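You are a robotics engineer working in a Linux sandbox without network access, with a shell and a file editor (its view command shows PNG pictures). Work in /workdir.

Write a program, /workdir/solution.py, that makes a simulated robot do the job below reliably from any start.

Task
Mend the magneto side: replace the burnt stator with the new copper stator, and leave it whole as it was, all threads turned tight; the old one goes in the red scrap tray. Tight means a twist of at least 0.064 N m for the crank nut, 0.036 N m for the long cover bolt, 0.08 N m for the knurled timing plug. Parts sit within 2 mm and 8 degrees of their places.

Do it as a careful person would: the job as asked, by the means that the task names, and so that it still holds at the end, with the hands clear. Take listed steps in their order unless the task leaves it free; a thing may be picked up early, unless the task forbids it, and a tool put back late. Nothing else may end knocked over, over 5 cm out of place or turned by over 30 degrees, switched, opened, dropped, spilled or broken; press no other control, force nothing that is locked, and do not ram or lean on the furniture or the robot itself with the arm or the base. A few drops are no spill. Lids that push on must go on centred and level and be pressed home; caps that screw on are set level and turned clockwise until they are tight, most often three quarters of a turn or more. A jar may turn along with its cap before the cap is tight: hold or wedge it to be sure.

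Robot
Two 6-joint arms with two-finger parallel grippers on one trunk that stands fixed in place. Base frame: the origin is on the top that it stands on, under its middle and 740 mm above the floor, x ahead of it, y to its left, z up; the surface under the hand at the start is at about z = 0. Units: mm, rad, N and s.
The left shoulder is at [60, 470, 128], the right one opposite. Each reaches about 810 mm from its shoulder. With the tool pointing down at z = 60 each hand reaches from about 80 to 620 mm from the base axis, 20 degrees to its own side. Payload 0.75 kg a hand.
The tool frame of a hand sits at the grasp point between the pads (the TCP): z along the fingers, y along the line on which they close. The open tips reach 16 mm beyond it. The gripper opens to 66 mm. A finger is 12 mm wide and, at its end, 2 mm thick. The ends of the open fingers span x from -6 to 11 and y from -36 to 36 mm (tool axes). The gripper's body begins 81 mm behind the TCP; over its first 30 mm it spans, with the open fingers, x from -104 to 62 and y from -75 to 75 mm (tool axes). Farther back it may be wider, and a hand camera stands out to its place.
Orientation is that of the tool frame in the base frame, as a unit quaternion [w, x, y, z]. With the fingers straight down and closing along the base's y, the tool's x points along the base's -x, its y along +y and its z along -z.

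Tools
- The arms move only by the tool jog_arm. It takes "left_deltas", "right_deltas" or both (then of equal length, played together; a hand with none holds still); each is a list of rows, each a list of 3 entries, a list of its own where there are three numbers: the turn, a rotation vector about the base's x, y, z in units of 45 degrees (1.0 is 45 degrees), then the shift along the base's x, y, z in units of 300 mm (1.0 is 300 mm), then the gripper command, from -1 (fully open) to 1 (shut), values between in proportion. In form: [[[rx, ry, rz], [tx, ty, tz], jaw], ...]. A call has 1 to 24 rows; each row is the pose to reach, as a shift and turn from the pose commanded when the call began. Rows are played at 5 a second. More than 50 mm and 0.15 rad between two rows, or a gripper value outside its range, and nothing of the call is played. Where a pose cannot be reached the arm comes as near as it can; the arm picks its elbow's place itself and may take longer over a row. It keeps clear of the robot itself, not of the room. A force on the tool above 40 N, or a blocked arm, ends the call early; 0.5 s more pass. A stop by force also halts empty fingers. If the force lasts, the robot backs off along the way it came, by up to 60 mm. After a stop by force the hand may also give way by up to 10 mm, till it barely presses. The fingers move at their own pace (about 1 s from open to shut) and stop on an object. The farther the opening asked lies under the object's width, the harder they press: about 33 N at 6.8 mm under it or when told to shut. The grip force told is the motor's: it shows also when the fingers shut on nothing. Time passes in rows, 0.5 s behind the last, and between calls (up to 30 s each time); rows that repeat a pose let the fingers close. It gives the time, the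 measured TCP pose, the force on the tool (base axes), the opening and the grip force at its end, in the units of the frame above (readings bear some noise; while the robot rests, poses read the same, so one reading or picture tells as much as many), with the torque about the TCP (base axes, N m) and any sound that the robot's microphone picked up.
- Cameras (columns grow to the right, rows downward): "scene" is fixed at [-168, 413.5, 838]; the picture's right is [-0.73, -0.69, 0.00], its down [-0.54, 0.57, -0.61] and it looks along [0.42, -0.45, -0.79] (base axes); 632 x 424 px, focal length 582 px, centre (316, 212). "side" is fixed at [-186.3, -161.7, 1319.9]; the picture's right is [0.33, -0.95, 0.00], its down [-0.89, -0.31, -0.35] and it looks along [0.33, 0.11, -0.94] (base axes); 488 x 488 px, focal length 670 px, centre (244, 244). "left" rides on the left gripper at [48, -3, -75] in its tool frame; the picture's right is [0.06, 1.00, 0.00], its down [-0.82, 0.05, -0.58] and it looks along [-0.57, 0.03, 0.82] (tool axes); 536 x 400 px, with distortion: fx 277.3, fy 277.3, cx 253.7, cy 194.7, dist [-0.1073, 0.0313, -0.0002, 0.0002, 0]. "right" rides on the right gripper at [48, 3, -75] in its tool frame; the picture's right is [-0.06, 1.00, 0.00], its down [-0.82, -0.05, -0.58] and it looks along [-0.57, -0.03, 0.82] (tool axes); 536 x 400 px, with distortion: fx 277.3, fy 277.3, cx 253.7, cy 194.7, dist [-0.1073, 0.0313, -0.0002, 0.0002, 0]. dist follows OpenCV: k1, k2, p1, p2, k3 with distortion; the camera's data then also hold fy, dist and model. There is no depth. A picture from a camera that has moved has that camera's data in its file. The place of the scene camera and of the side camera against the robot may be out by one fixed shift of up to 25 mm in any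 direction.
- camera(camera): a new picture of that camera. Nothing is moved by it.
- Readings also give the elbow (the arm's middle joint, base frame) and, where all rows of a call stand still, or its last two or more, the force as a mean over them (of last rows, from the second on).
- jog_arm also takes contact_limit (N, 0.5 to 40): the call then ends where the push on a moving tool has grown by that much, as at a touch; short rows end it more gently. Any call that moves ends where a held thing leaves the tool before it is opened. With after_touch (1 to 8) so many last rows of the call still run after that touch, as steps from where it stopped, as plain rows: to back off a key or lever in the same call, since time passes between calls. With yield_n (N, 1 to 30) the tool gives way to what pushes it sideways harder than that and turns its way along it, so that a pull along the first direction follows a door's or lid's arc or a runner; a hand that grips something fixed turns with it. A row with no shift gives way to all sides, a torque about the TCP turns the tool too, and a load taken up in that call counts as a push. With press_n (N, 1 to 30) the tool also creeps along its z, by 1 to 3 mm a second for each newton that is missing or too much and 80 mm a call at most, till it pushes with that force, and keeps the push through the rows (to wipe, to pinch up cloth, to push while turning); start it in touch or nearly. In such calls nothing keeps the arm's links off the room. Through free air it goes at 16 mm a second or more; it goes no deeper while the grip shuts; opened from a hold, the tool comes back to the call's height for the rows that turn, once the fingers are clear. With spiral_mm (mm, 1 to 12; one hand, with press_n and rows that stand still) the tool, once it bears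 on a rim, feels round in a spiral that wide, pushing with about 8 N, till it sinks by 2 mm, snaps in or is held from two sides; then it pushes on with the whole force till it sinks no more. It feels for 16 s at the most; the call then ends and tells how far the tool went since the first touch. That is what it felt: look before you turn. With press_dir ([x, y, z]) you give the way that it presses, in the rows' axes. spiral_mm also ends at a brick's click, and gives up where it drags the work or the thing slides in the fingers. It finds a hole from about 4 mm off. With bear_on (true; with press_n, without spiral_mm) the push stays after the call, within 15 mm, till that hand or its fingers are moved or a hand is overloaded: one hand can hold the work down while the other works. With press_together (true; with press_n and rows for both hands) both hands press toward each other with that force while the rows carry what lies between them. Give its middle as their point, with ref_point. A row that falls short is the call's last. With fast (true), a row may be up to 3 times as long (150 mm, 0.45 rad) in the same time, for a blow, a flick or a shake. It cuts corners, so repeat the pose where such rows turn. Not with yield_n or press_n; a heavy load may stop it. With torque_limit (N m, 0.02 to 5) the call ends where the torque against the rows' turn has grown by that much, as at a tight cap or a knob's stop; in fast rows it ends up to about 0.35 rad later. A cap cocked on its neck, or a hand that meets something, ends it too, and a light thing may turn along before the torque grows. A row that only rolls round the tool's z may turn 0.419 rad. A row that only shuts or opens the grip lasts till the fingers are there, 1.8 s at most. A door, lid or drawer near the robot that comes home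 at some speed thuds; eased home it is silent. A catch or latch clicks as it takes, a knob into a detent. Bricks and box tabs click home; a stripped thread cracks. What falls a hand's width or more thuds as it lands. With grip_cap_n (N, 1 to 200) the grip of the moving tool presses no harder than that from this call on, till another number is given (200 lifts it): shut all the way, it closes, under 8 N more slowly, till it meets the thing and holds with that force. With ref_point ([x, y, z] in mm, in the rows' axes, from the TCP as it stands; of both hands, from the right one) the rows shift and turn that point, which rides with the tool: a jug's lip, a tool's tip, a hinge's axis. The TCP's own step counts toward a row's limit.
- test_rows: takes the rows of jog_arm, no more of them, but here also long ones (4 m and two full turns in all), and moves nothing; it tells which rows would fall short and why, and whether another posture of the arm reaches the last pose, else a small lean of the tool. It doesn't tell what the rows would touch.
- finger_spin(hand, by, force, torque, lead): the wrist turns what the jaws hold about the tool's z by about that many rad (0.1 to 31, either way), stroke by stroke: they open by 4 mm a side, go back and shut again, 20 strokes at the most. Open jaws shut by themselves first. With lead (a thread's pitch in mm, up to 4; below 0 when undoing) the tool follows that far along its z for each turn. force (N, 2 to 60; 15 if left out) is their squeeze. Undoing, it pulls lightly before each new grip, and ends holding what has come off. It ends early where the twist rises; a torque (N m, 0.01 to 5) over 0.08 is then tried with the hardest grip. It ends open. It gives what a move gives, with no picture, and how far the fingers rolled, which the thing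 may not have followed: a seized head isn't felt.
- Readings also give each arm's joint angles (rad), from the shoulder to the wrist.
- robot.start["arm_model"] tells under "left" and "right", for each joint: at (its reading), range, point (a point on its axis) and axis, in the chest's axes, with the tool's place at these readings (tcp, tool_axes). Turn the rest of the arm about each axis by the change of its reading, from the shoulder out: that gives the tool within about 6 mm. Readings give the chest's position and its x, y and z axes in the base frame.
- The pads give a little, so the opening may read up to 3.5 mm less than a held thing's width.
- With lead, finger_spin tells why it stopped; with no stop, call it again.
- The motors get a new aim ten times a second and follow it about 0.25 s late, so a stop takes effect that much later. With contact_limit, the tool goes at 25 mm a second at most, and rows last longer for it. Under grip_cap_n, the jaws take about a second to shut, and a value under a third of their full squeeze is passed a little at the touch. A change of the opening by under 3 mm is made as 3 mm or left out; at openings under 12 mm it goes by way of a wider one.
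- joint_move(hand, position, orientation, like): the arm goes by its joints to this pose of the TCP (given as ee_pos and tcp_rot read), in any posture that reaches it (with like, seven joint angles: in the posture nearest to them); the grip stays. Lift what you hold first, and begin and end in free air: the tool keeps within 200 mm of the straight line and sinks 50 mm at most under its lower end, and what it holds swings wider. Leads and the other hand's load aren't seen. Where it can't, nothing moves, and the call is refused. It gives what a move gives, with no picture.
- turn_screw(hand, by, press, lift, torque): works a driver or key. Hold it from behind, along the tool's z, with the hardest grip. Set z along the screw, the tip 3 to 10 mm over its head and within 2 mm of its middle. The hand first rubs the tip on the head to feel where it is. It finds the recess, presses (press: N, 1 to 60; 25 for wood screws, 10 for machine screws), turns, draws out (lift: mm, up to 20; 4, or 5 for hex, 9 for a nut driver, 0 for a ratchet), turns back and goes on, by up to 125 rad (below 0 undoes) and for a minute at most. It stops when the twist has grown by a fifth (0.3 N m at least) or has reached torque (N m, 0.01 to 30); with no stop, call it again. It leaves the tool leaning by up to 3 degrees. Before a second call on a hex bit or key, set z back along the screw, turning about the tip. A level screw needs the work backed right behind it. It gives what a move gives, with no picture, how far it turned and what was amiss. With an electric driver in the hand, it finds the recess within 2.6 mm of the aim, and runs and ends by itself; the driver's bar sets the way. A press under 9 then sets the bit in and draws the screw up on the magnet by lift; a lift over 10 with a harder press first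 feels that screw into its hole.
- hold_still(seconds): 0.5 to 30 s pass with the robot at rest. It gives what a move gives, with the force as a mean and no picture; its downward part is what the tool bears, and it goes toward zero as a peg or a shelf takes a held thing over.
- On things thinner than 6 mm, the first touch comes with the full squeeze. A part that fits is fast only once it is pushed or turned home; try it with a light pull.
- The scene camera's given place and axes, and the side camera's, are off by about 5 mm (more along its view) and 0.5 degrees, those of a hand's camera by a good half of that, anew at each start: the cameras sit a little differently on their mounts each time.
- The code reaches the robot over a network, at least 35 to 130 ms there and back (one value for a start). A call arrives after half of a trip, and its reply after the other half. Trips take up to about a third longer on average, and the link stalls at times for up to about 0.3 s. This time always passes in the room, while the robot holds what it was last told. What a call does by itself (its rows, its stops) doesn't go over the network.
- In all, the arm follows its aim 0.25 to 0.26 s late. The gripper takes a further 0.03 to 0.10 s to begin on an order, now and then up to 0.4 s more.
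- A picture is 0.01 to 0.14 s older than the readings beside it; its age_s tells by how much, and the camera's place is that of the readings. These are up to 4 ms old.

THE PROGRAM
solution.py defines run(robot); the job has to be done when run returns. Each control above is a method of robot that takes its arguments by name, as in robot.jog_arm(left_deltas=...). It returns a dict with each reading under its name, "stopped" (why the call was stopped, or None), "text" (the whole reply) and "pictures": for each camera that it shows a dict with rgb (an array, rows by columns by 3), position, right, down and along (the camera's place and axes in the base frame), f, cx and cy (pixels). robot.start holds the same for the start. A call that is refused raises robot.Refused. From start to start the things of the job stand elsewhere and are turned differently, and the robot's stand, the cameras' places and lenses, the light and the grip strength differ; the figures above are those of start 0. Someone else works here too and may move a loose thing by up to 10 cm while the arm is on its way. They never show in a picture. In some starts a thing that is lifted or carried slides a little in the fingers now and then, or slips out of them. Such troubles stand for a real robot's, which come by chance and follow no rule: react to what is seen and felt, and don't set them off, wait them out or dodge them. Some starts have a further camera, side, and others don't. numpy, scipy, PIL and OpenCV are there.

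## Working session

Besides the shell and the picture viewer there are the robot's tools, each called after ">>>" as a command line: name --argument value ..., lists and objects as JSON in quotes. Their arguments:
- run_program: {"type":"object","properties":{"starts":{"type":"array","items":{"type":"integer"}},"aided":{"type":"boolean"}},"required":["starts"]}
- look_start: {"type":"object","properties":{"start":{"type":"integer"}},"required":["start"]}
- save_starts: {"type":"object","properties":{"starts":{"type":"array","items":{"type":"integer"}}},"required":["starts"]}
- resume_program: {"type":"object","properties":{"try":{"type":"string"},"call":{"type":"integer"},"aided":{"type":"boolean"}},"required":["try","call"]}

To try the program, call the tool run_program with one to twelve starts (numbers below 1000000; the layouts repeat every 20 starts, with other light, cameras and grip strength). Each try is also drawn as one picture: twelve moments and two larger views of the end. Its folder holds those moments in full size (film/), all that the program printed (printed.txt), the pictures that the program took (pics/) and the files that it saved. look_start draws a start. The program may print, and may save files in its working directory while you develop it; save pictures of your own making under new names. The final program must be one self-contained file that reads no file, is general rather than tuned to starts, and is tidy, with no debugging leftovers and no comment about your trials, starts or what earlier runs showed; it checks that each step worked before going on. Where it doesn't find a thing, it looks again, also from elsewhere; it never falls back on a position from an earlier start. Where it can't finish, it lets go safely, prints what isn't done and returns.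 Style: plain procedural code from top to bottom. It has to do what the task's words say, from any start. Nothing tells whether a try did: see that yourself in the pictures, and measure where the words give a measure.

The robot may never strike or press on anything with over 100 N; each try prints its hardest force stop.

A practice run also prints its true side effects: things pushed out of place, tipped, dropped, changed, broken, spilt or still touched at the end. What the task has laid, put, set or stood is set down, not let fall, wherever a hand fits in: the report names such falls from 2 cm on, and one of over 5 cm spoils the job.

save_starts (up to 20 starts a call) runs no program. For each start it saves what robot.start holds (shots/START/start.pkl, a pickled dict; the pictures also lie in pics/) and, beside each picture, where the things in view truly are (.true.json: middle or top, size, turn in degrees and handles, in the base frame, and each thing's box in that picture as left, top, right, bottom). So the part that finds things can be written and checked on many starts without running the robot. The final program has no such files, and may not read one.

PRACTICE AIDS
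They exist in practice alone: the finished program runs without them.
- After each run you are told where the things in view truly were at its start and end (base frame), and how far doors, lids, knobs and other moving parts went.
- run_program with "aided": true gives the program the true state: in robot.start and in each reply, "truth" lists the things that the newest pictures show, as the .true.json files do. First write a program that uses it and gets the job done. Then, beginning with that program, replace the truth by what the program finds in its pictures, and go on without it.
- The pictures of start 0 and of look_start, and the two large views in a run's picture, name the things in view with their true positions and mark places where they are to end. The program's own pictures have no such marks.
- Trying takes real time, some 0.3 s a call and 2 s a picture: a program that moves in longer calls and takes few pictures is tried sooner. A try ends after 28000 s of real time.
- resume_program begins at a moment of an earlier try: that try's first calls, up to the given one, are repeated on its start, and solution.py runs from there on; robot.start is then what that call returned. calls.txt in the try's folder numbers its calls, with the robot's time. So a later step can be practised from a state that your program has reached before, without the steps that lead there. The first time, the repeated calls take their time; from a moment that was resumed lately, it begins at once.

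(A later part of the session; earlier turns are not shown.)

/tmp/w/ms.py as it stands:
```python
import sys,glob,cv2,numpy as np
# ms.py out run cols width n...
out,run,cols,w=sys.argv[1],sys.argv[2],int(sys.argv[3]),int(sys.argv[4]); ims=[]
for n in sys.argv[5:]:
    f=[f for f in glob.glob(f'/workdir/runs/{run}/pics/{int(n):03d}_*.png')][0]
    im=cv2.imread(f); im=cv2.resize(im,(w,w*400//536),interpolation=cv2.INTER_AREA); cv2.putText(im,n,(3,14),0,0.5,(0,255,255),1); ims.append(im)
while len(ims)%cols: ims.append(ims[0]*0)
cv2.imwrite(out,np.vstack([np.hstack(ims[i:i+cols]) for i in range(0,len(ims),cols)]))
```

```bash
cd /workdir && cat src/50_parts.py
```

```text
# ---------------------------------------------------------------- the parts

def grips(contact, pad, headings, leans=(0,)):
    """Tool poses in a part's frame that put a point of the pads on a point of the part."""
    axes = [spin((degrees - 90) * DEG) @ DOWN @ turn([0, lean * DEG, 0]) for degrees in headings for lean in leans]
    return [Record(R=R, p=np.array(contact) - R @ pad) for R in axes]


def attitudes(tilts, spins=(0,)):
    """Ways in which a fallen part may lie, but for the direction of its tilt."""
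    return [turn([tilt * DEG, 0, 0]) @ spin(degrees * DEG) for tilt in tilts for degrees in spins]


def make_part(name, outline, **facts):
    """All that is kept about a part. Its frame has its origin under its middle; R and t give its present pose.

    seat: where it rests, not turned, on the engine. radius, top, tiers, overhang: its bulk. load: its weight in N.
    yaws, falls: how it may stand and how it may lie. least_share: how much of its outline has to be seen.
    mark: the outline of what tells its pose from that half a turn on.
    grips, lean_weight: the ways to take it, and how much a leaning hand counts against one.
    care: how much a long way counts against a place to park it.
    opening, widths: the opening to come with and those that show a hold. pace: the step in which it is drawn off.
    """
    usual = dict(small=facts['radius'] < 20, tiers=[(facts['radius'], facts['top'])], overhang=0, load=0,
                 care=1.5, least_share=0.6, mark=None, lean_weight=150, pace=12, R=np.eye(3), t=facts['seat'],
                 mounted=True, placed=False, fallen=False, grip=None, failed=[])
    return Record(name=name, outline=outline, **{**usual, **facts})


def make_parts():
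    """The loose bolts hang out below the cover. They and the nut leave a thread's mouth only under a slow pull."""
    any_way, sixths = range(0, 360, 15), range(30, 360, 60)
    stator = dict(seat=58.5 * UP, radius=40, top=15, load=1, yaws=np.arange(0, 120, 5) * DEG,
                  falls=attitudes((10, 24), range(0, 60, 10)), least_share=0.45, mark=lugs_outline,
                  grips=[grip for lug in (60, 180, 300)
                         for grip in grips(polar(2.7, lug, 9), (3, 0, 11.5), (lug, lug + 180), (-10, -5, 0, 5, 10))],
                  lean_weight=20, opening=66, widths=(53, 60))
    return Record(
        cover=make_part('cover', cover_outline, seat=60 * UP, radius=90, top=79, overhang=10, load=4, care=0.5,
                        yaws=[0.0], falls=attitudes((6, 14, 22)), mark=loose_heads_outline,
                        grips=grips(75 * UP, (2, 0, 10), any_way), opening=46, widths=(26, 31.5), pace=0.6),
        nut=make_part('crank nut', nut_outline, seat=104.2 * UP, radius=11, top=11,
                      yaws=np.arange(0, 60, 10) * DEG, falls=attitudes((10, 97), (0, 30)) + attitudes([172]),
                      grips=grips(7 * UP, (2, 0, 12.8), sixths, (-12, 0, 12)), opening=32, widths=(15, 19.5), pace=0.6),
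        washer=make_part('washer', washer_outline, seat=94 * UP, radius=13, top=3,
                         yaws=[0.0], falls=attitudes((5, 27)), least_share=0.45,
                         grips=[grip for lean in (-27, -10, 0, 10, 27)
                                for grip in grips(1.5 * UP, (3 - lean / 9, 0, 15), any_way, [lean])],
                         lean_weight=30, opening=36, widths=(20.5, 25)),
        flywheel=make_part('flywheel', flywheel_outline, seat=56 * UP, radius=50, top=38, tiers=[(50, 21), (14, 38)],
                           load=3, care=1, yaws=np.arange(0, 360, 10) * DEG, falls=attitudes((8, 20, 34, 50)),
                           grips=grips(33 * UP, (3, 0, 12), sixths, (-12, 0, 12)), opening=44, widths=(26.5, 31)),
        burnt=make_part('burnt stator', stator_outline, **stator),
        copper=make_part('copper stator', stator_outline, mounted=False, **stator))


def poles(degrees):
    """Points on the windings of these poles of a stator, spread so that no glint covers them all."""
    return np.array([spin(bearing * DEG) @ [x, y, 12] for x in (27, 32) for y in (-4, 0, 4) for bearing in degrees])


COPPER_PATCHES = [(poles((30, 150, 210, 270, 330)), COPPER, 6), (poles((90,)), COPPER, -1),
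                  (circle(8, 0, 6), BENCH, 1), (circle(48, 6, 12), BENCH, 1)]
RIB_POINTS = np.array([[[way * x, y * np.sqrt(59 ** 2 - x ** 2), 56.5] for y in np.linspace(-1, 1, 41)]
                       for way in (-1, 1) for x in np.r_[31:40:0.25, 45:54:0.25]])


def along_ribs(shot, R, t, within, step):
    """The cover's axes, turned by up to so many degrees until they run along the ribs on its top."""
    def sharpness(axes):
        a, b = (project(shot, (RIB_POINTS + [x, 0, 0]) @ axes.T + t) for x in (-0.25, 0.25))
        slope = sample(shot.channels[..., 0], b) - sample(shot.channels[..., 0], a)
        return (np.mean(np.clip(slope, -0.03, 0.03) * (sample(shot.clear, a) > 0.99), 1) ** 2).sum()

    return max((R @ spin(degrees * DEG) for degrees in np.arange(-within, within, step)), key=sharpness)


def coppery(shot, R, t):
    """How much a stator at this pose looks like the new one, which has copper on all poles but a white one."""
    copper, white = (sample(shot.materials[..., COPPER], project(shot, points @ R.T + t)).mean()
                     for points, _, _ in COPPER_PATCHES[:2])
    return copper - white / 2


def fit_outline(shot, part, R, t, spread, ranges=(6, 4, 3, 2, 2)):
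    """Where a part has fallen, it may as well be brighter as darker than what lies round it."""
    def outline(eye):
        *shape, contrast = part.outline(eye)
        return *shape, contrast * (not part.fallen)

    return fit(shot, outline, R, t, spread, ranges)


def fit_part(shot, part, R, t, spread, ranges=(6, 4, 3, 2, 2)):
    """The part's pose near a guess, and whether the picture bears it out."""
    found = fit_outline(shot, part, R, t, spread, ranges)
    if part.name == 'cover':
        found.R = along_ribs(shot, tilted_like(R, found.R), found.t, 4, 0.1)
    found.good = found.share > part.least_share and found.whole > 0.35
    return found


def leeway(part, shift):
    """The spread for fitting a loose part: one that stands on the bench has a known height and no tilt."""
    if part.fallen:
        return [shift, shift, 1.5 if part.small else shift] + [0.02 * shift] * 3
    return [shift, shift, 0.4 * shift, 1e-3, 1e-3, 0.025 * shift]


def examine(shot, part, guess):
    """Fit a part where the search has put it, and settle which way round it lies."""
    spread = leeway(part, 5)
    found = fit_outline(shot, part, guess.R, guess.t, spread)
    R, t = tilted_like(guess.R, found.R), found.t
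    if part.name == 'cover':
        R = along_ribs(shot, R, t, 90, 1)
    elif not part.small:
        R = max((found.R @ spin(yaw) for yaw in part.yaws),
                key=lambda R: fit_outline(shot, part, R, t, spread, (3, 2)).count)
    if part.mark:
        R = max(R, R @ spin(np.pi), key=lambda R: search(shot, edge_patches(part.mark, R), t, 3, 1, [0])[0].score)
    found = fit_part(shot, part, R, t, spread)
    if_standing, if_fallen = (0.75, 0.6) if part.small else (0.6, 0.7)
    found.good = found.whole > 0.55 and found.share > (if_fallen if part.fallen else if_standing)
    if 'stator' in part.name:
        thirds = [found.R @ spin(degrees * DEG) for degrees in (0, 120, 240)]
        found.R = max(thirds, key=lambda R: coppery(shot, R, found.t))
        found.good &= (coppery(shot, found.R, found.t) > 0.4) == (part.name == 'copper stator')
    return found


def other_parts(part):
    return [other for other in vars(world.parts).values() if other is not part]


def could_lie(part, t, level):
    """Whether something bears a part at this level there, and no other part is known to stand in its place."""
    if level > 10:
        borne = beyond_case(t) < 25 if level > 40 else span(t - world.tray) < 90
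        taken = (span(t) < 40 and level < 60) or any(span(t[:2] - at) < 13 for at in (COIL, *DOWELS))
        return borne and not (part.small and taken)
    return beyond_case(t) > 0 and all(span(t - other.t) > min(other.radius, 75)
                                      for other in other_parts(part) if other.placed)


def beside_case(shot, part, t):
    """The picture without the case, if this may hide some of a small part at the level of t."""
    return without(shot, CASE_RIM[:, :3] + 50 * UP) if part.small and t[2] < 10 else shot


def spot_part(shot, part, places, fallen):
    """The best fit of a part on these level areas (middle, radius), standing or fallen in any way; or None."""
    guesses, part.fallen = [], fallen
    for middle, radius in places:
        view = beside_case(shot, part, middle)
        for R in part.falls if fallen else [np.eye(3)]:
            step, yaws = (3, np.arange(0, 360, 15) * DEG) if fallen else (2, part.yaws)
            for guess in search(view, edge_patches(part.outline, R), middle + hang(part, R) * UP, radius,
                                1.25 if part.small else step, yaws, 2):
                guess.R, guess.view = guess.R @ R, view
                if guess.score > 0.3 and could_lie(part, guess.t, middle[2]):
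                    guesses.append(guess)
    guesses.sort(key=lambda guess: -guess.score)
    fits = [examine(guess.view, part, guess) for guess in guesses[:10 if fallen else 3]]
    for found in sorted(fits, key=lambda found: -found.whole)[:2]: note(' guess', part.name, found.t, round(heading(found.R[:, 0]) / DEG, 1), 't', round(np.arccos(min(1, found.R[2, 2])) / DEG), round(found.share, 2), round(found.whole, 2), found.count, found.good)
    return max((found for found in fits if found.good), key=lambda found: found.whole, default=None)


def take_overviews():
    """Pictures along the ways of the nut and the washer, which are too plain to be told by shape if they fall."""
    targets = (60 * UP, world.parts.nut.spot, world.parts.washer.spot)
    return [look_at(world.arm, target, 300, angle, CRANK) for target in targets for angle in (-1.5, 1.5)]


def changes(part):
    """The places where new overviews differ most from the first ones, other than by the work done since."""
    grid = level_grid(part.spot / 2, 160, 2, 0)
    grid[..., 2] = np.where(span(grid.T).T < 50, 82.5, np.where(beyond_case(grid) < 0, 50.5, 0))
    known = [np.vstack([circle(other.radius + 15, z, 12, other.spot) for z in (0, other.top)])
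             for other in other_parts(part)] + [np.vstack([circle(16, z, 12) for z in (92, 112)])]
    change = np.zeros(grid.shape[:2], np.float32)
    for old, new in zip(world.overviews, take_overviews()):
        (before, then), (after, now) = ([sample(layer, project(shot, grid)) for layer in (shot.channels, shot.clear)]
                                        for shot in (old, without(new, *known)))
        unexplained = after - np.clip(after, cv2.erode(before, None), cv2.dilate(before, None))
        difference = np.minimum(np.linalg.norm(unexplained, axis=2), 0.1) * cv2.erode(then * now, None, iterations=3)
        change = np.maximum(change, cv2.GaussianBlur(difference, (0, 0), 3))
    change *= ramp(off_way(grid, part.spot), 240, 40) * ramp(on_map(world.headroom, grid), 30, 60)
    for _ in range(4):
        i, j = np.unravel_index(change.argmax(), change.shape)
        note(' change', grid[i, j], round(float(change[i, j]), 3), true(part.name))
        if change[i, j] > 0.01:
            yield grid[i, j]
        cv2.circle(change, (int(j), int(i)), 14, 0, -1)


def sightings(arm, part):
    """What one look after another shows of a loose part: where it was last, where it may have fallen, round about."""
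    last, distance = part.t * FLAT, 240 if part.small else 270
    views = [(last, distance, 0), (last, distance + 60, 1.8), (last, distance + 60, -1.8)]
    views += [(last + offset, distance + 60, 0) for offset in circle(170, 0, 6)]
    for count, (target, distance, angle) in enumerate(views):
        shot = look_at(arm, target + 60 * UP * (beyond_case(target) < 30), distance, angle, part.spot)
        places = [(target, 260), (world.tray + 4 * UP, 50)]
        yield spot_part(shot, part, places, False)
        if not part.small:
            places += [(np.array([0, -40, z]), 140) for z in (50.5, 66)] + [(world.tray + 18 * UP, 70)]
            yield spot_part(shot, part, places, True)
        elif count == 2:
            leads = ((place, 14) for place in changes(part)) if world.parts.flywheel.mounted else [(50.5 * UP, 62)]
            for place, radius in leads:
                for angle in (0, 1.8, -1.8):
                    yield spot_part(look_at(arm, place, 200, angle, part.spot), part, [(place, radius)], True)


def find(arm, part):
    """Look for a loose part and keep its pose. Whether it was found."""
    jaws(arm, 66)
    for found in sightings(arm, part):
        if found:
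            part.R, part.t = found.R, found.t
            note('found', part.name, part.t, round(heading(part.R[:, 0]) / DEG, 1), 't', round(np.arccos(min(1, found.R[2, 2])) / DEG), true(part.name))
            return True
    part.fallen = False
    return False


def is_seated(arm, part):
    """Whether a picture from where the hand stands shows the part in its place on the engine."""
    found = fit_part(shoot(arm), part, np.eye(3), part.seat, [2, 2, 2, 0.02, 0.02, 0.05])
    note(' lies', part.name, found.t - part.seat, turn_vector(found.R) / DEG, round(found.share, 2), round(found.whole, 2), true(part.name))
    miss = found.t - part.seat
    return found.good and span(miss) < 3.5 and abs(miss[2]) < 2.2 and np.linalg.norm(turn_vector(found.R)) < 5.5 * DEG


# ---------------------------------------------------------------- picking up and setting down

# How far the hand can lean either way about its closing line with the fingertips on the bench, in degrees.
FULL_LEANS = (-45, 32)


def tool_at(grip, R, t, height=0.0):
    """The tool pose that goes with this grip when the part has this pose, raised by a height."""
    return t + R @ grip.p + height * UP, R @ grip.R


def awkwardness(arm, part, p, R):
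    """How badly a tool pose suits the wrist's range, the arm's reach and the surroundings."""
    try:
        *_, pitch, rolled = readings_for(arm, p, R)
    except Stuck:
        return 100
    wrist = 0.05 * rolled ** 2 + 20 * ramp(abs(rolled), 2.6, 3.0) + 20 * ramp(abs(pitch - 1.25), 0.8, 1.0)
    elbow = 6 * ramp(stretch(arm, p + 50 * UP, R), 555, 605)
    return wrist + elbow + crowding(p, R, part) + 10 * (not clears_pole(p, R))


def choose_grip(arm, part, places):
    """The grip that is least awkward at all these places, leans least and is unlike those that have just failed."""
    def cost(grip):
        failures = sum(ramp(np.linalg.norm(turn_vector(R.T @ part.R @ grip.R)), 0.7, 0) for R in part.failed)
        return (sum(awkwardness(arm, part, *tool_at(grip, *place)) for place in places)
                + lean_weight * (1 + grip.R[2, 2]) + 3 * np.tanh(failures))

    lean_weight = (3 if part.fallen else part.lean_weight) / (1 + len(part.failed) ** 2)
    return min(righting_grips(part) if tumbled(part) else part.grips, key=cost)


def tumbled(part):
    return part.name == 'crank nut' and part.R[2, 2] < 0.7


def righting_grips(nut):
    """Grips on the flange of a tumbled nut. They lean, if there is room, against the turn that will right it."""
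    hinges = np.arange(0, 360, 30) if nut.R[2, 2] < -0.85 else np.array([heading(nut.R[:, 2]) / DEG - 90])
    return [Record(R=nut.R.T @ grip.R, p=grip.p @ nut.R) for turned, lean in zip((0, 180), FULL_LEANS)
            for grip in grips(3 * nut.R[:, 2], (3, 0, 10), hinges + turned, (0, lean / 2, lean))]


def shut_on(arm, part, grip):
    """Shut the fingers. Whether the opening then shows that they hold the part."""
    jaws(arm, 0, grip_cap_n=200)
    note('shut', part.name, arm.width, pose(arm)[0], true(part.name))
    if not part.widths[0] < arm.width < part.widths[1] + 3 * tumbled(part):
        return False
    arm.held, arm.load, part.grip, part.placed, part.failed = part, part.load, grip, False, []
    return True


def release(arm, width):
    """Take the load off the arm and open the fingers. The part's place is kept for the next look."""
    part, arm.held, arm.load = arm.held, None, 0.0
    if part:
        p, R = pose(arm)
        axes = R @ part.grip.R.T
        part.R, part.t, part.fallen = spin(heading(axes[:, 0])), p - axes @ part.grip.p, False
        swing(arm, arm.q)
    jaws(arm, width)


def grip_mounted(arm, part, goal):
    """Grip a part in its place on the engine. A wrong opening tells whether the fingers were too high or low."""
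    part.R, part.t, height = np.eye(3), part.seat, 0.0
    grip = choose_grip(arm, part, [(part.R, part.t), goal])
    for attempt in range(5):
        if attempt % 2 == 0:
            jaws(arm, 66)
            travel(arm, *tool_at(grip, part.R, part.t, 45))
            sight_engine(arm)
        jaws(arm, part.opening)
        go(arm, *tool_at(grip, part.R, part.t, 15), within=1.0, height_within=2.0)
        go(arm, *tool_at(grip, part.R, part.t, height), height_within=0.7)
        if shut_on(arm, part, grip):
            return
        height += 0.9 if arm.width > part.widths[0] else -0.9
        jaws(arm, part.opening)
    rise(arm, 40)
    part.mounted = False


def grip_loose(arm, part, goal):
    """Grip a part that has been found, looking again on the way in, in case it has been moved."""
    def before(distance):
        p, R = tool_at(grip, part.R, part.t)
        return p - distance * R[:, 2], R

    grip = choose_grip(arm, part, [(part.R, part.t)] + [goal] * (not part.fallen))
    note(' grip', np.round(part.R @ grip.R[:, 2], 2), round(heading(part.R @ grip.R[:, 1]) / DEG), round(awkwardness(arm, part, *before(0)), 1))
    if part.fallen and awkwardness(arm, part, *before(0)) > 9:
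        raise Stuck(f'the {part.name} has fallen where the hand cannot get at it')
    travel(arm, *before(50))
    for distance in (50, 15):
        shot = beside_case(shoot(arm), part, part.t)
        found = fit_part(shot, part, part.R, part.t, leeway(part, 3), (8, 5, 3, 2, 2))
        note(' again', found.t - part.t, round(heading(found.R[:, 0]) / DEG, 1), 't', round(np.arccos(min(1, found.R[2, 2])) / DEG), round(found.share, 2), round(found.whole, 2))
        if not found.good:
            break
        part.R, part.t = found.R, found.t
        if distance == 50:
            jaws(arm, part.opening)
            if not go(arm, *before(15), within=1.0, height_within=2.0):
                break
    else:
        if tumbled(part) or (part.name == 'washer' and span(part.t) > 5):
            there = go(arm, *before(4), height_within=1.5) and lower(arm, *before(0), 4) < 5
            press(arm, arm.q, 4)
        else:
            there = go(arm, *before(0), height_within=0.8)
        if there and shut_on(arm, part, grip):
            return
        jaws(arm, part.opening)
    part.failed.append(part.R @ grip.R)
    glide(arm, *before(50))


def check_hold(arm, supported):
    """Measure in a picture how the part sits in the fingers. Gives how far its rim has moved since the last time."""
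    part, (p, R), shot = arm.held, pose(arm), shoot(arm)
    shot.R, shot.t = R.T @ shot.R, (shot.t - p) @ R
    axes, middle = part.grip.R.T, -part.grip.p @ part.grip.R
    tilt = 1e-3 if supported or part.small else 0.04
    spread = [2, 1.5, 0.2 if supported else 1.5, tilt / 4, tilt, 1e-3 if part.name in ('cover', 'washer') else 0.04]
    found = fit_part(shot, part, axes, middle, spread, (8, 6, 4, 3, 2, 2))
    if part.name == 'cover' and not supported and abs(turn_vector(axes.T @ found.R)[2]) < 1.2 * DEG:
        # Glints on the ribs can feign so slight a turn.
        found.R = tilted_like(axes, found.R)
    change = np.linalg.norm(found.t - middle) + part.radius * np.linalg.norm(turn_vector(found.R @ axes.T))
    note(' hold', part.name, found.t - middle, turn_vector(found.R @ axes.T) / DEG, round(found.share, 2), round(found.whole, 2), true(part.name))
    if found.share < part.least_share:
        return np.inf
    part.grip = Record(R=found.R.T, p=-found.t @ found.R)
    return change


def lift_off(arm):
    """Draw the held part straight up until it is clear of the crank."""
    part, (p, R) = arm.held, pose(arm)
    clear = clear_height(part, R)
    for z in (p[2] + 16, p[2] + 30, clear, clear):
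        height = pose(arm)[0][2]
        if height < clear - 3:
            glide(arm, p * FLAT + min(z, clear) * UP, R, part.pace if height < p[2] + 13 else 12)
    note('lifted', part.name, pose(arm)[0], true(part.name))
    if pose(arm)[0][2] < clear - 8:
        raise Stuck(f'the {part.name} does not come off')
    part.mounted = False


def draw_back(arm):
    """Move back along the fingers, which also frees a part that lies under the edge of the case."""
    p, R = pose(arm)
    glide(arm, p - 45 * R[:, 2], R, 15)


def set_down(arm, place, R=np.eye(3)):
    """Lower the held part until the bench bears it, and let go."""
    part = arm.held
    travel(arm, *tool_at(part.grip, R, place, 14))
    height = lower(arm, *tool_at(part.grip, R, place), 14)
    note('down', part.name, round(height, 1), true(part.name))
    if height > 12:
        rise(arm, 20)
        raise Stuck(f'the {part.name} meets something where it is to be set down')
    release(arm, part.opening)
    part.placed = True
    rise(arm, 30)


def turn_over(arm, nut):
    """Set a tumbled nut down turned as far toward upright as the hand can lean."""
    axes = max((DOWN @ turn([0, lean * DEG, 0]) @ nut.grip.R.T for lean in FULL_LEANS), key=lambda R: R[2, 2])
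    place = nut.spot + hang(nut, axes) * UP
    set_down(arm, place, min((spin(degrees * DEG) @ axes for degrees in range(0, 360, 15)),
                             key=lambda R: awkwardness(arm, nut, *tool_at(nut.grip, R, place))))


def pick_up(arm, part, goal):
    """One try at gripping a part, wherever it is. False if it is out of sight or reach."""
    if part.mounted:
        grip_mounted(arm, part, goal)
        return True
    if not find(arm, part):
        return False
    if part.small and world.parts.flywheel.mounted and span(part.t) < 67 and part.t[2] < 75:
        return False
    if part.name == 'cover' and np.linalg.norm(part.t - part.seat) < 3:
        # It has dropped back, and its bolts may have caught in their threads.
        undo_bolts(BOLT.length - 1)
        part.mounted = True
        return True
    grip_loose(arm, part, goal)
    if arm.held:
        check_hold(arm, not part.fallen)
    return True


def dig_out(part, put_back):
    """Get at a small part that may have fallen into the gap round the flywheel."""
    parts, part.t, part.placed = world.parts, CRANK, False
    above = [(each, put_on) for each, put_on in ((parts.washer, refit_washer), (parts.flywheel, refit_flywheel))
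             if each.mounted]
    for each, _ in above:
        put_aside(each)
    put_aside(part)
    for _, put_on in reversed(above if put_back else []):
        put_on()


def handle(arm, part, goal, deliver):
    """Pick a part up and deliver it to a goal (R, t). If it is missed or slips out, look for it and begin again."""
    to_crank, felt_for = span(goal[1]) < 20, False
    for _ in range(12):
        try:
            if arm.held or pick_up(arm, part, goal):
                if not arm.held:
                    continue
                if span(part.t) < 20:
                    lift_off(arm)
                else:
                    draw_back(arm)
                if tumbled(part):
                    turn_over(arm, part)
                elif to_crank and (part.t[2] > 10 or part.R[2, 2] < 0.99):
                    # Only a part that stood on the bench is held truly enough to go over the crank.
                    set_down(arm, part.spot)
                else:
                    return deliver()
            elif span(part.t) < 20 and not part.small and not felt_for:
                part.mounted = felt_for = True
            elif part.small and world.parts.flywheel.mounted:
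                dig_out(part, to_crank)
            else:
                raise Stuck(f'the {part.name} was not found')
        except Lost as trouble:
            note('LOST', trouble, pose(arm)[0], true(part.name))
            print(f'Trying again, because {trouble}.')
            release(arm, 66)
            # A small part on the crank is hard to see, but easy to feel.
            part.mounted = part.small and span(part.t) < 80
            rise(arm, 20)
    raise Stuck(f'the {part.name} could not be moved')


def put_aside(part):
    if not part.placed:
        handle(world.arm, part, (np.eye(3), part.spot), lambda: set_down(world.arm, part.spot))


def thread_on(arm, part, guided, rest, slack, axes=np.eye(3)):
    """Lower the held part over the crank, from the height at which it is guided to that at which it is let go."""
    travel(arm, *tool_at(part.grip, axes, part.seat, 118 + part.overhang - part.seat[2]))
    for attempt, offset in enumerate([np.zeros(3)] * 2 + list(circle(1.2, 0, 4))):
        if not part.small and check_hold(arm, False) > (5 if part.name == 'cover' else 9):
            break
        turned = spin((0, 0, 3, -3, 6, -6)[attempt] * DEG * (part.name == 'flywheel')) @ axes
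        go(arm, *tool_at(part.grip, turned, part.seat + offset, guided + 8), within=1.2, height_within=3.0)
        go(arm, *tool_at(part.grip, turned, part.seat + offset, guided), within=0.6,
           height_within=2.5 if rest < guided else 1.5)
        note(' over', part.name, pose(arm)[0], true(part.name))
        p, R = tool_at(part.grip, turned, part.seat + offset, rest)
        height = lower(arm, p, R, 10) if rest < guided else pose(arm)[0][2] - p[2]
        note(' rests', part.name, round(height, 1), pose(arm)[0], true(part.name))
        if height < slack:
            return
        glide(arm, *tool_at(part.grip, axes, part.seat, guided + 8), part.pace)
    lift_off(arm)
    set_down(arm, part.spot)
    raise Lost(f'the {part.name} does not go into its place as it is held')
```

```bash
cd /workdir && python /tmp/w/ms.py /tmp/w/a.png 085_start2053 3 536 796 799 803 806 811 821 826 829 834 && awk '$1>=804 && $1<=830 {printf "%s:%s:%s ", $1,$2,$4}' runs/085_start2053/calls.txt
```

```text
804:1283.5:jog_arm 805:1283.6:camera 806:1287.5:jog_arm 807:1288.9:jog_arm 808:1289.0:camera 809:1290.2:jog_arm 810:1291.4:jog_arm 811:1292.8:jog_arm 812:1294.1:jog_arm 813:1295.5:jog_arm 814:1296.9:jog_arm 815:1297.0:camera 816:1298.4:jog_arm 817:1299.8:jog_arm 818:1301.2:jog_arm 819:1302.5:jog_arm 820:1303.7:jog_arm 821:1303.8:camera 822:1305.9:jog_arm 823:1307.7:jog_arm 824:1312.3:jog_arm 825:1316.7:jog_arm 826:1318.7:jog_arm 827:1318.8:camera 828:1320.3:jog_arm 829:1321.8:jog_arm 830:1323.1:jog_arm 
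```

View /tmp/w/a.png

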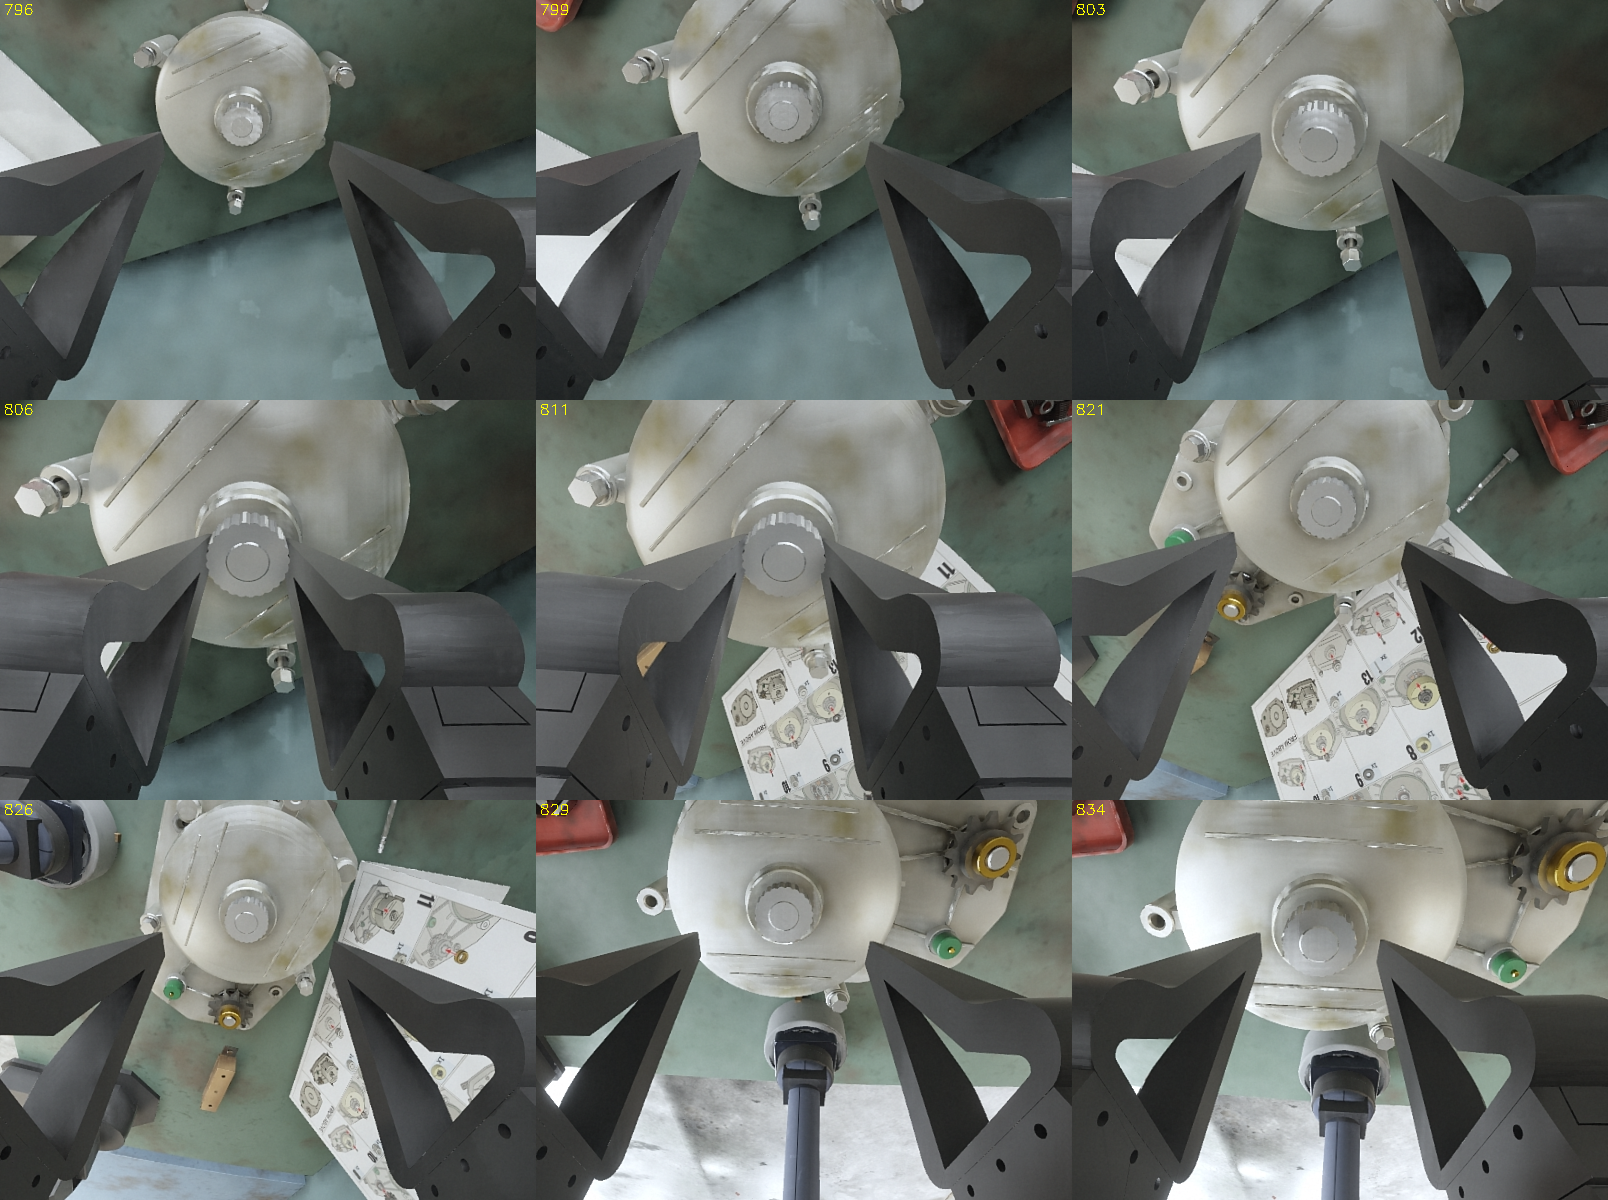

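```bash
cd /workdir && ls -d runs/08[04]_* runs/07[56]_* | xargs -n1 basename | head -60 | tr '\n' ' '; ls runs/*/rec.pkl | wc -l; df -h /workdir | tail -1; grep -n "DOWELS\|^BOLTS\|COIL" src/[2-4]*.py | head; (time (ls -d runs/084_* | xargs -n1 basename | timeout 560 xargs -P2 -n1 python /tmp/w/al.py)) 2>&1 | tail -16
```

```text
075_start511 075_start512 075_start513 075_start514 075_start515 075_start516 075_start517 075_start518 075_start519 075_start520 075_start521 075_start522 076_start523 076_start524 076_start525 076_start526 076_start527 076_start528 076_start529 076_start530 076_start531 076_start532 076_start533 076_start534 080_start2039 080_start539 080_start544 080_start545 080_start549 080_start553 080_start554 080_start559 084_start2045 084_start560 084_start561 084_start562 084_start563 084_start565 084_start567 084_start568 084_start571 084_start573 191
/dev/vda        252G   24G   58G  29% /
src/30_vision.py:263:SWITCH, SPROCKET, COIL = (-45, -125), (25, -132), (58, 0)
src/30_vision.py:264:DOWELS = [(-70.21, 40.44), (64.0, 49.68)]
src/30_vision.py:266:OPEN_POSTS = [(0, 0, 51, 56, 82), (0, 0, 15, 82, 110), (*COIL, 12, 50, 78)]
src/30_vision.py:267:BOLTS = [polar(80, degrees) for degrees in (92, 212, 332)]
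src/30_vision.py:299:    posts += [(*at, 10, 52, 75) for at in DOWELS] + [(*bolt[:2], 9, 52, 124) for bolt in BOLTS]
src/30_vision.py:305:    edges += [rim(3.25, 59.73, 10, DARK, bolt) for bolt in BOLTS] + [rim(3.32, 70.19, 10, DARK, at) for at in DOWELS]
src/45_bench.py:6:FIXED_POSTS = CASE_POSTS + OPEN_POSTS[1:] + [(*at, 6, 50, 70) for at in DOWELS]
_start560 believed [ 0.18  0.38 12.11] [-0.1  -0.23  0.21] true [-0.67  1.   11.33] yaw 0.4 q6 0.4
start2045 believed [ 0.55 -0.14 13.77] [-0.19 -0.07  0.13] true [-0.67 -0.   13.67] yaw 0.0 q6 0.4
_start561 believed [ 0.    0.12 13.7 ] [-0.31 -0.15 -0.26] true [-0.67 -0.   13.  ] yaw -0.3 q6 0.3
_start562 believed [-0.29 -0.2  11.77] [ 0.12 -0.05  0.05] true [-0.67  0.67 11.67] yaw 0.2 q6 0.8
_start563 believed [ 0.5   0.31 13.34] [ 0.15 -0.19  0.12] true [ 0.33  0.33 12.67] yaw -0.1 q6 0.6
_start565 believed [-0.48  0.14 12.07] [-0.22 -0.05  0.14] true [-1.67 -0.   11.67] yaw -0.3 q6 0.4
_start567 believed [-0.21  0.25 12.97] [ 0.13 -0.08  0.12] true [-1.    0.67 12.33] yaw 0.1 q6 0.8
_start568 believed [ 0.56 -0.13 12.65] [-0.12 -0.03  0.07] true [-0.33  0.33 12.33] yaw -0.0 q6 0.4
_start571 believed [ 0.44  0.35 12.34] [-0.12 -0.04  0.13] true [-0.33  0.33 12.  ] yaw 0.8 q6 1.6
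_start573 believed [-0.06  0.35 12.56] [ 0.16  0.14 -0.03] true [-0.67  1.   12.  ] yaw 0.4 q6 0.5

real	2m12.284s
user	4m15.305s
sys	0m1.571s
```

```bash
cd /workdir && cat src/40_calib.py
```

```text
# ---------------------------------------------------------------- finding the engine and calibrating the arms

FREE_SIGHT = np.array([-np.sin(15 * DEG), 0, np.cos(15 * DEG)])
# Views of the engine: the point looked at, the distance, the roll and the outward lean in degrees.
CALIBRATION_VIEWS = [((0, -40, 60), 330, 0, 10), ((0, -20, 60), 300, -0.6, 30), ((5, -30, 60), 280, -1.3, 0),
                     ((5, -30, 60), 280, 1.3, 0), ((10, -50, 60), 230, 0.6, 0), ((0, -10, 60), 240, 2.6, 0),
                     ((0, -10, 60), 240, -2.6, 0)]


def overlook(arm, degrees, radius=240, angle=0.0):
    """Swing to a high place on the arm's own side, at this bearing from straight ahead toward the middle."""
    p = shoulder(arm) + polar(radius, -arm.side * degrees, 320) @ world.axes
    swing(arm, readings_for(arm, p, upright(arm, p, angle)))


def leaning(arm, p, R):
    """These tool axes, leant outward as far as it takes to keep the elbow well bent at p."""
    across = np.cross(UP, p - shoulder(arm)) / reach(arm, p)
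    for degrees in range(0, 60, 2):
        leant = turn(-across * degrees * DEG) @ R
        if stretch(arm, p, leant) < 570:
            break
    return leant


def view_pose(arm, target, distance, angle, lean=0):
    """A tool pose whose camera sees the target in the part of its picture that is free of the fingers."""
    across = np.cross(UP, target - shoulder(arm)) / reach(arm, target)
    for degrees in range(lean, 60, 2):
        R = turn(-across * degrees * DEG) @ upright(arm, target, angle)
        p = target - R @ (distance * FREE_SIGHT + arm.lens_t)
        if np.allclose(leaning(arm, p, R), R):
            break
    return p, R


def engine_in(shot, near, radius, yaws):
    """The closed engine in a picture whose own place and lean are known only roughly."""
    edges = [(rows, material, 12 * weight) for rows, material, weight in edge_patches(closed_engine_outline)]
    fits = []
    for about_x, about_y in product((0, -4, 4), (0, -4, 4)):
        R = turn([about_x * DEG, about_y * DEG, 0])
        righted = Record(**{**vars(shot), 'R': R.T @ shot.R, 't': shot.t @ R})
        for guess in search(righted, ENGINE_PATCHES + edges, near, radius, 3, yaws * DEG, 2):
            scale = shot.focal[0] / np.linalg.norm(shot.t - guess.t)
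            spread, ranges = [15, 15, 15] + [0.01 if scale < 0.85 else 0.06] * 2 + [0.06], (8, 6, 4, 3, 2, 2)
            fits.append(fit(shot, closed_engine_outline, R @ guess.R, R @ guess.t, spread, ranges))
            if fits[-1].share > 0.85:
                return fits[-1]
    return max(fits, key=lambda found: found.count)


def find_engine(start):
    """Set the frame of all places on the engine, from the first picture that shows it."""
    def pictures():
        yield from (fixed_shot(picture, name) for name, picture in start['pictures'].items() if 'dist' not in picture)
        for arm in world.arms:
            overlook(arm, 0)
        yield fixed_shot(call('camera', camera='scene')['pictures']['scene'], 'scene')
        for arm in world.arms:
            for degrees in (40, 70):
                overlook(arm, degrees, 400)
                yield shoot(arm, True)
            overlook(arm, 0)

    for shot in pictures():
        found = engine_in(shot, np.array([250.0, 0, 0]), 250, np.arange(0, 360, 3))
        if found.share > 0.75 and found.count > 100:
            world.origin, world.axes = found.t * FLAT, spin(heading(found.R[:, 0]))
            return
    raise Stuck('the engine was not found')


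def sight_engine(arm):
    """Take a picture, fit the engine in it and let that improve the arm's calibration. None if it does not fit."""
    shot = shoot(arm, len(arm.views) < 6)
    guess, spread, least_share = Record(R=np.eye(3), t=np.zeros(3)), [5] * 3 + [0.03] * 3, 0.55
    if len(arm.views) < 4:
        guess, least_share = engine_in(shot, np.zeros(3), 90, np.arange(-12, 13, 2)), 0.72
    found = fit(shot, world.outline, guess.R, guess.t, spread, (5, 3, 2, 2))
    note('sight', arm.name, len(arm.views), found.count, round(found.share, 2), found.t, turn_vector(found.R) / DEG)
    if found.count < 45 or found.share < least_share:
        return None
    doubt = np.linalg.inv(found.information + np.diag(1 / np.array(spread) ** 2)) * 2
    whitener = np.linalg.inv(np.linalg.cholesky(doubt + np.diag([0.25 ** 2] * 3 + [0.0012 ** 2] * 3)))
    arm.views.append((arm.q, shot.R.T @ found.R, (found.t - shot.t) @ shot.R, whitener))
    recalibrate(arm)
    return shot


def recalibrate(arm):
    """Find the calibration with which all views, and above all the newest, put the engine at the origin."""
    def misses(calibration):
        rows = []
        for q, R_seen, t_seen, whitener in arm.views:
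            R, t = lens_pose(arm, q, calibration)
            rows.append(whitener @ np.r_[R @ t_seen + t, turn_vector(R @ R_seen)])
        return np.array(rows)

    for round_ in range(4):
        miss = misses(arm.calibration)
        J = np.array([(misses(arm.calibration + 1e-4 * step) - miss).ravel() / 1e-4 for step in np.diag(arm.spread)]).T
        weight = np.repeat(1 / (1 + (miss ** 2).sum(1) / 25 * (round_ > 0)), 6)
        weight[-6:] *= max(1, len(miss) / 3)
        strayed = (arm.calibration - arm.expected) / arm.spread
        step = np.linalg.solve(J.T @ (J * weight[:, None]) + np.eye(18), J.T @ (weight * miss.ravel()) + strayed)
        arm.calibration = arm.calibration - step * arm.spread


def measure_fingers(arm, shots):
    """Views of the engine do not tell how far the fingertips lie before the camera; their own edges do."""
    shifts = []
    for shot in shots:
        shot = Record(**{**vars(shot), 'clear': np.ones_like(shot.clear)})
        shot.R, shot.t = turn(arm.calibration[LENS_TURN]) @ arm.lens_R, arm.lens_t + arm.calibration[LENS_SHIFT]
        fits = [fit(shot, finger_outline(shot.width), np.eye(3), z * UP, [0.5, 0.5, 4] + [1e-4] * 3, (5, 3, 2))
                for z in (-5, 0, 5)]
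        best = max(fits, key=lambda found: found.count)
        if best.share > 0.6:
            shifts.append(best.t)
    note('fingers', arm.name, len(shifts), np.median(shifts, 0), np.std(shifts, 0))
    if not shifts:
        raise Stuck(f'the {arm.name} camera does not show its fingers')
    arm.expected[8], arm.spread[8] = arm.calibration[8] - np.median(shifts, 0)[2], 0.05
    recalibrate(arm)


def calibrate(arm):
    """Look at the engine from several sides until the arm's errors are known. Gives the pictures."""
    shots = []
    for attempt in range(2):
        for target, distance, angle, lean in CALIBRATION_VIEWS:
            p, R = view_pose(arm, np.array(target) + attempt * 20 * UP, distance, angle, lean)
            if clears_pole(p, R):
                swing(arm, readings_for(arm, p, R))
                shots.append(sight_engine(arm))
        shots = [shot for shot in shots if shot]
        if len(shots) >= 6:
            measure_fingers(arm, shots)
            return shots
    raise Stuck(f'the {arm.name} camera does not get a clear view of the engine')


def begin(robot):
    world.robot, world.outline, world.snapped = robot, closed_engine_outline, False
    world.origin, world.axes, world.gains, world.tints = np.zeros(3), np.eye(3), {}, {}
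    world.arms = [make_arm(robot.start, name) for name in ('left', 'right')]
    take_readings(robot.start)
    for arm in world.arms:
        swing(arm, arm.q)
```

```bash
cd /workdir && cat runs/085_start2053/pics/811_left.json | head -c 700; echo; grep camera runs/085_start2053/calls.txt | awk '$1>740 && $1<850 {printf "%s:%s ", $1,$2}'; echo; awk '$1>=780 && $1<=806 {printf "%s:%s:%s ", $1,$2,$4}' runs/085_start2053/calls.txt; echo; ls dev; ls /workdir/*.md /workdir/dev/*.md /workdir/notes* 2>/dev/null
```

```text
{"position": [162.2, 43.7, 291.6], "right": [0.6742, 0.7385, 0.0077], "down": [0.6058, -0.5589, 0.5664], "along": [0.4226, -0.3772, -0.8241], "f": 277.3, "cx": 253.7, "cy": 194.7, "fy": 277.3, "dist": [-0.1073, 0.0313, -0.0002, 0.0002, 0], "model": "radial", "age_s": 0.053}
744:1189.0 747:1191.6 752:1200.1 762:1212.5 767:1217.7 769:1228.7 774:1234.3 785:1248.0 805:1283.6 808:1289.0 815:1297.0 821:1303.8 827:1318.8 
780:1242.6:jog_arm 781:1244.0:jog_arm 782:1245.4:jog_arm 783:1246.7:jog_arm 784:1247.9:jog_arm 785:1248.0:camera 786:1252.8:jog_arm 787:1255.2:jog_arm 788:1256.6:jog_arm 789:1258.4:jog_arm 790:1263.0:jog_arm 791:1264.0:jog_arm 792:1266.6:jog_arm 793:1268.4:jog_arm 794:1269.6:jog_arm 795:1270.8:jog_arm 796:1272.0:jog_arm 797:1273.2:jog_arm 798:1274.5:jog_arm 799:1275.3:joint_move 800:1276.7:jog_arm 801:1278.1:jog_arm 802:1280.1:jog_arm 803:1281.7:jog_arm 804:1283.5:jog_arm 805:1283.6:camera 806:1287.5:jog_arm 
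a16.py
base0.py
cal0.pkl
cal0.py
drop_hook.py
ed.py
exp_cover.py
exp_drop.py
fin.py
fitcase.py
fitcase2.py
fitfinger.py
job_cal.py
job_cov.py
job_cover.py
job_drop.py
lib1.py
models.py
mont.py
off.py
plot.py
rd.py
reg1.pkl
reg2.pkl
sfm.py
sh.py
switch.py
trace.py
vis0.py
```

```bash
cd /workdir && for d in runs/*_start*; do if [ -f $d/log.txt ] && grep -q "rests cover\|over cover" $d/log.txt; then n=$(grep -c "rests cover" $d/log.txt); l=$(grep -c "does not sit" $d/log.txt); e=$(grep "tight cover bolt" $d/log.txt | wc -l); echo "$(basename $d):$n:$l:$e"; fi; done | awk -F: '$2!=1 || $3!=0 || $4!=3' | tr '\n' ' '; echo; for d in runs/*_start*; do [ -f $d/log.txt ] && grep -q "rests cover" $d/log.txt && echo x; done | wc -l; grep -l "cover does not sit" runs/*/printed.txt
```

```text
035_start100:1:0:2 035_start104:2:0:3 035_start106:2:0:3 036_start114:4:0:0 036_start117:1:0:1 039_start210:2:0:3 047_start301:2:0:3 047_start308:1:1:3 056_start1006:2:0:3 056_start411:2:0:3 057_start506:2:0:3 080_start553:1:1:0 081_start559:1:0:0 
109
runs/080_start553/printed.txt
runs/085_start2053/printed.txt
```

```bash
cd /workdir && awk '$1>=750 && $1<=763 {printf "%s:%s:%s ", $1,$2,$4}' runs/085_start2053/calls.txt; echo; ls -la dev/exp_cover.py dev/job_cov.py dev/job_cover.py; cat dev/exp_cover.py | head -50; for r in 047_start308 080_start553; do echo $r; grep -A9 "== refit the cover" runs/$r/log.txt | cut -c1-170| tail -3;  grep -B3 -A3 "rests cover" runs/$r/log.txt | cut -c1-200; done
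```

```text
750:1198.0:jog_arm 751:1200.0:jog_arm 752:1200.1:camera 753:1201.7:jog_arm 754:1203.1:jog_arm 755:1204.4:jog_arm 756:1205.8:jog_arm 757:1207.4:jog_arm 758:1208.2:joint_move 759:1209.0:jog_arm 760:1210.6:jog_arm 761:1212.4:jog_arm 762:1212.5:camera 763:1213.4:jog_arm 
-rw-r--r-- 1 agent agent  4013 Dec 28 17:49 dev/exp_cover.py
-rw-r--r-- 1 agent agent 12091 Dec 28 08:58 dev/job_cov.py
-rw-r--r-- 1 agent agent 11115 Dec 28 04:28 dev/job_cover.py
arm, part = world.arm, world.parts.cover
def state():
    r = call('camera', camera='scene'); T = r['truth']
    if sum('bolt' in t['name'] for t in T) < 3: T = T + call('camera', camera=arm.name)['truth']
    out, tilt = {}, None
    for t in T:
        if 'domed' in t['name']: tilt = (int(t['tilt']), int(t['yaw'] + 90))
        if 'bolt' in t['name'] or 'plug' in t['name']:
            c = np.array(t['centre']) - DEV.crank
            ref = min(BOLTS, key=lambda b: span(c - b)) if 'bolt' in t['name'] else CRANK
            out[int(heading(ref) / DEG % 360)] = c - ref
    b = np.array([out[k] for k in sorted(out)])
    return Record(b=b, text=' '.join('%d,%d,%d' % tuple(np.rint(x)) for x in b) + ' t%s y%s' % (tilt or '??'), gone=any(span(x) > 15 for x in b))
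def regrip(low=()):
    for attempt in range(3):
        release(arm, 66); rise(arm, 30); part.mounted = True
        try:
            world.outline = closed_engine_outline
            for bolt in BOLTS if attempt else low:
                a = nearest_arm(bolt); unscrew(a, BOLT, bolt, BOLT.length - 1); rise(a, -7); leave_head(a, BOLT)
            world.outline = closed_engine_outline
            grip_mounted(arm, part, (np.eye(3), part.seat)); lift_off(arm); return
        except (Lost, Stuck) as e: note('regrip failed', e)
    raise Stuck('regrip')
def soft(cap):
    def f(arm, p, R):
        jaws(arm, 0, grip_cap_n=cap)
        try: return plunge(arm, p, R)
        finally:
            if arm.held and arm.width > 20: jaws(arm, 0, grip_cap_n=200)
    return f
def drop(at):
    def f(arm, p, R):
        h = pose(arm)[0][2] - p[2]; arm.held = None; jaws(arm, 46); release(arm, 46); return 100 + h
    f.start = at
    return f
def gentle(arm, p, R):
    end = readings_for(arm, p - 1 * UP, R); down, up, sag = play(arm, end)
    lead = np.where(end > arm.q, up, -down) * (np.abs(end - arm.q) > 0.001)
    send(arm, [end + lead - sag] * 3 + [end + lead / 2 - sag])
    return pose(arm)[0][2] - p[2]
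def tipped(arm, q, by): return q + np.eye(6)[1] * by / forward(arm, q)[2][2, 1]
def arc(depths, level=9):
    def f(arm, p, R):
        _, up, sag = play(arm, arm.q)
        h = pose(arm)[0][2] - p[2]
        send(arm, [np.r_[arm.aim[0], (tipped(arm, arm.q, -h - depth) + up - sag)[1], arm.aim[2:]] for depth in depths])
        return pose(arm)[0][2] - p[2]
    f.level = level
    return f
047_start308
[765 1252]  hold cover [ 0.96  0.29 -0.05] [0.   0.05 0.  ] 0.8 0.39 T[257, 282, 34] y0 t0
[769 1260]  hold cover [ 0.53 -0.06  0.18] [0.04 0.72 0.3 ] 0.83 0.4 T[-1, 9, 165] y0 t0
[774 1267]  over cover [  1.19  -1.41 162.21] T[-1, 9, 111] y1 t0
[765 1252]  hold cover [ 0.96  0.29 -0.05] [0.   0.05 0.  ] 0.8 0.39 T[257, 282, 34] y0 t0
[769 1260]  hold cover [ 0.53 -0.06  0.18] [0.04 0.72 0.3 ] 0.83 0.4 T[-1, 9, 165] y0 t0
[774 1267]  over cover [  1.19  -1.41 162.21] T[-1, 9, 111] y1 t0
[775 1268]  rests cover -0.2 [  2.58  -2.03 145.01] T[-1, 9, 94] y0 t0
[780 1274]  lies cover [-0.28  0.51 -0.29] [-0.06 -0.18 -1.4 ] 0.8 0.57 T[-1, 9, 94] y0 t0
[780 1274] == tighten the cover bolts
[783 1277] sight left 15 127 0.8 [ 0.41  0.18 -0.31] [-0.24 -0.4   0.03]
080_start553
[709 1156]  hold cover [0.54 0.22 0.17] [-0.    0.03 -0.1 ] 0.88 0.44 T[276, 264, 34] y0 t0
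[714 1164]  hold cover [-0.12  0.01  0.13] [-0.09  0.03  0.4 ] 0.86 0.44 T[-2, 8, 163] y0 t0
[723 1176]  over cover [  1.81  -1.17 158.58] T[-1, 9, 107] y1 t0
[709 1156]  hold cover [0.54 0.22 0.17] [-0.    0.03 -0.1 ] 0.88 0.44 T[276, 264, 34] y0 t0
[714 1164]  hold cover [-0.12  0.01  0.13] [-0.09  0.03  0.4 ] 0.86 0.44 T[-2, 8, 163] y0 t0
[723 1176]  over cover [  1.81  -1.17 158.58] T[-1, 9, 107] y1 t0
[723 1176]  rests cover 0.8 [  1.81  -1.17 158.58] T[-1, 9, 107] y1 t0
[729 1183]  lies cover [0.75 1.12 6.31] [ 1.01 -2.23  0.6 ] 0.89 0.67 T[-2, 10, 100] y1 t3
[729 1183] LOST the cover does not sit in its place [  1.91  -0.92 202.41] T[-2, 10, 100] y1 t3
[734 1188]  guess cover [ 0.49  1.76 66.67] -179.6 t 3 0.82 0.82 69 True
```

```bash
cd /workdir && python /tmp/w/ms.py /tmp/w/a.png 085_start2057 4 400 $(ls runs/085_start2057/pics | grep png | awk -F_ '$1>=385 && $1<=470 {print $1}' | head -24); ls runs/085_start2057/film; awk '$1>=355 && $1<=385 {printf "%s:%s:%s ", $1,$2,$4}' runs/085_start2057/calls.txt
```

```text
00_0s.png
01_44s.png
02_85s.png
03_121s.png
04_177s.png
05_250s.png
06_314s.png
07_434s.png
08_597s.png
09_741s.png
10_868s.png
11_965s.png
355:657.6:camera 356:659.2:jog_arm 357:660.4:jog_arm 358:661.7:jog_arm 359:663.1:jog_arm 360:664.5:jog_arm 361:666.0:jog_arm 362:667.0:jog_arm 363:668.5:jog_arm 364:669.7:jog_arm 365:672.0:jog_arm 366:672.9:joint_move 367:673.7:joint_move 368:675.8:jog_arm 369:677.2:jog_arm 370:678.1:jog_arm 371:679.3:jog_arm 372:681.8:jog_arm 373:681.9:camera 374:686.6:jog_arm 375:686.8:camera 376:691.7:jog_arm 377:695.4:jog_arm 378:695.5:camera 379:697.6:jog_arm 380:697.7:camera 381:702.5:jog_arm 382:704.9:jog_arm 383:705.0:camera 384:709.8:jog_arm 385:712.4:jog_arm 
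```

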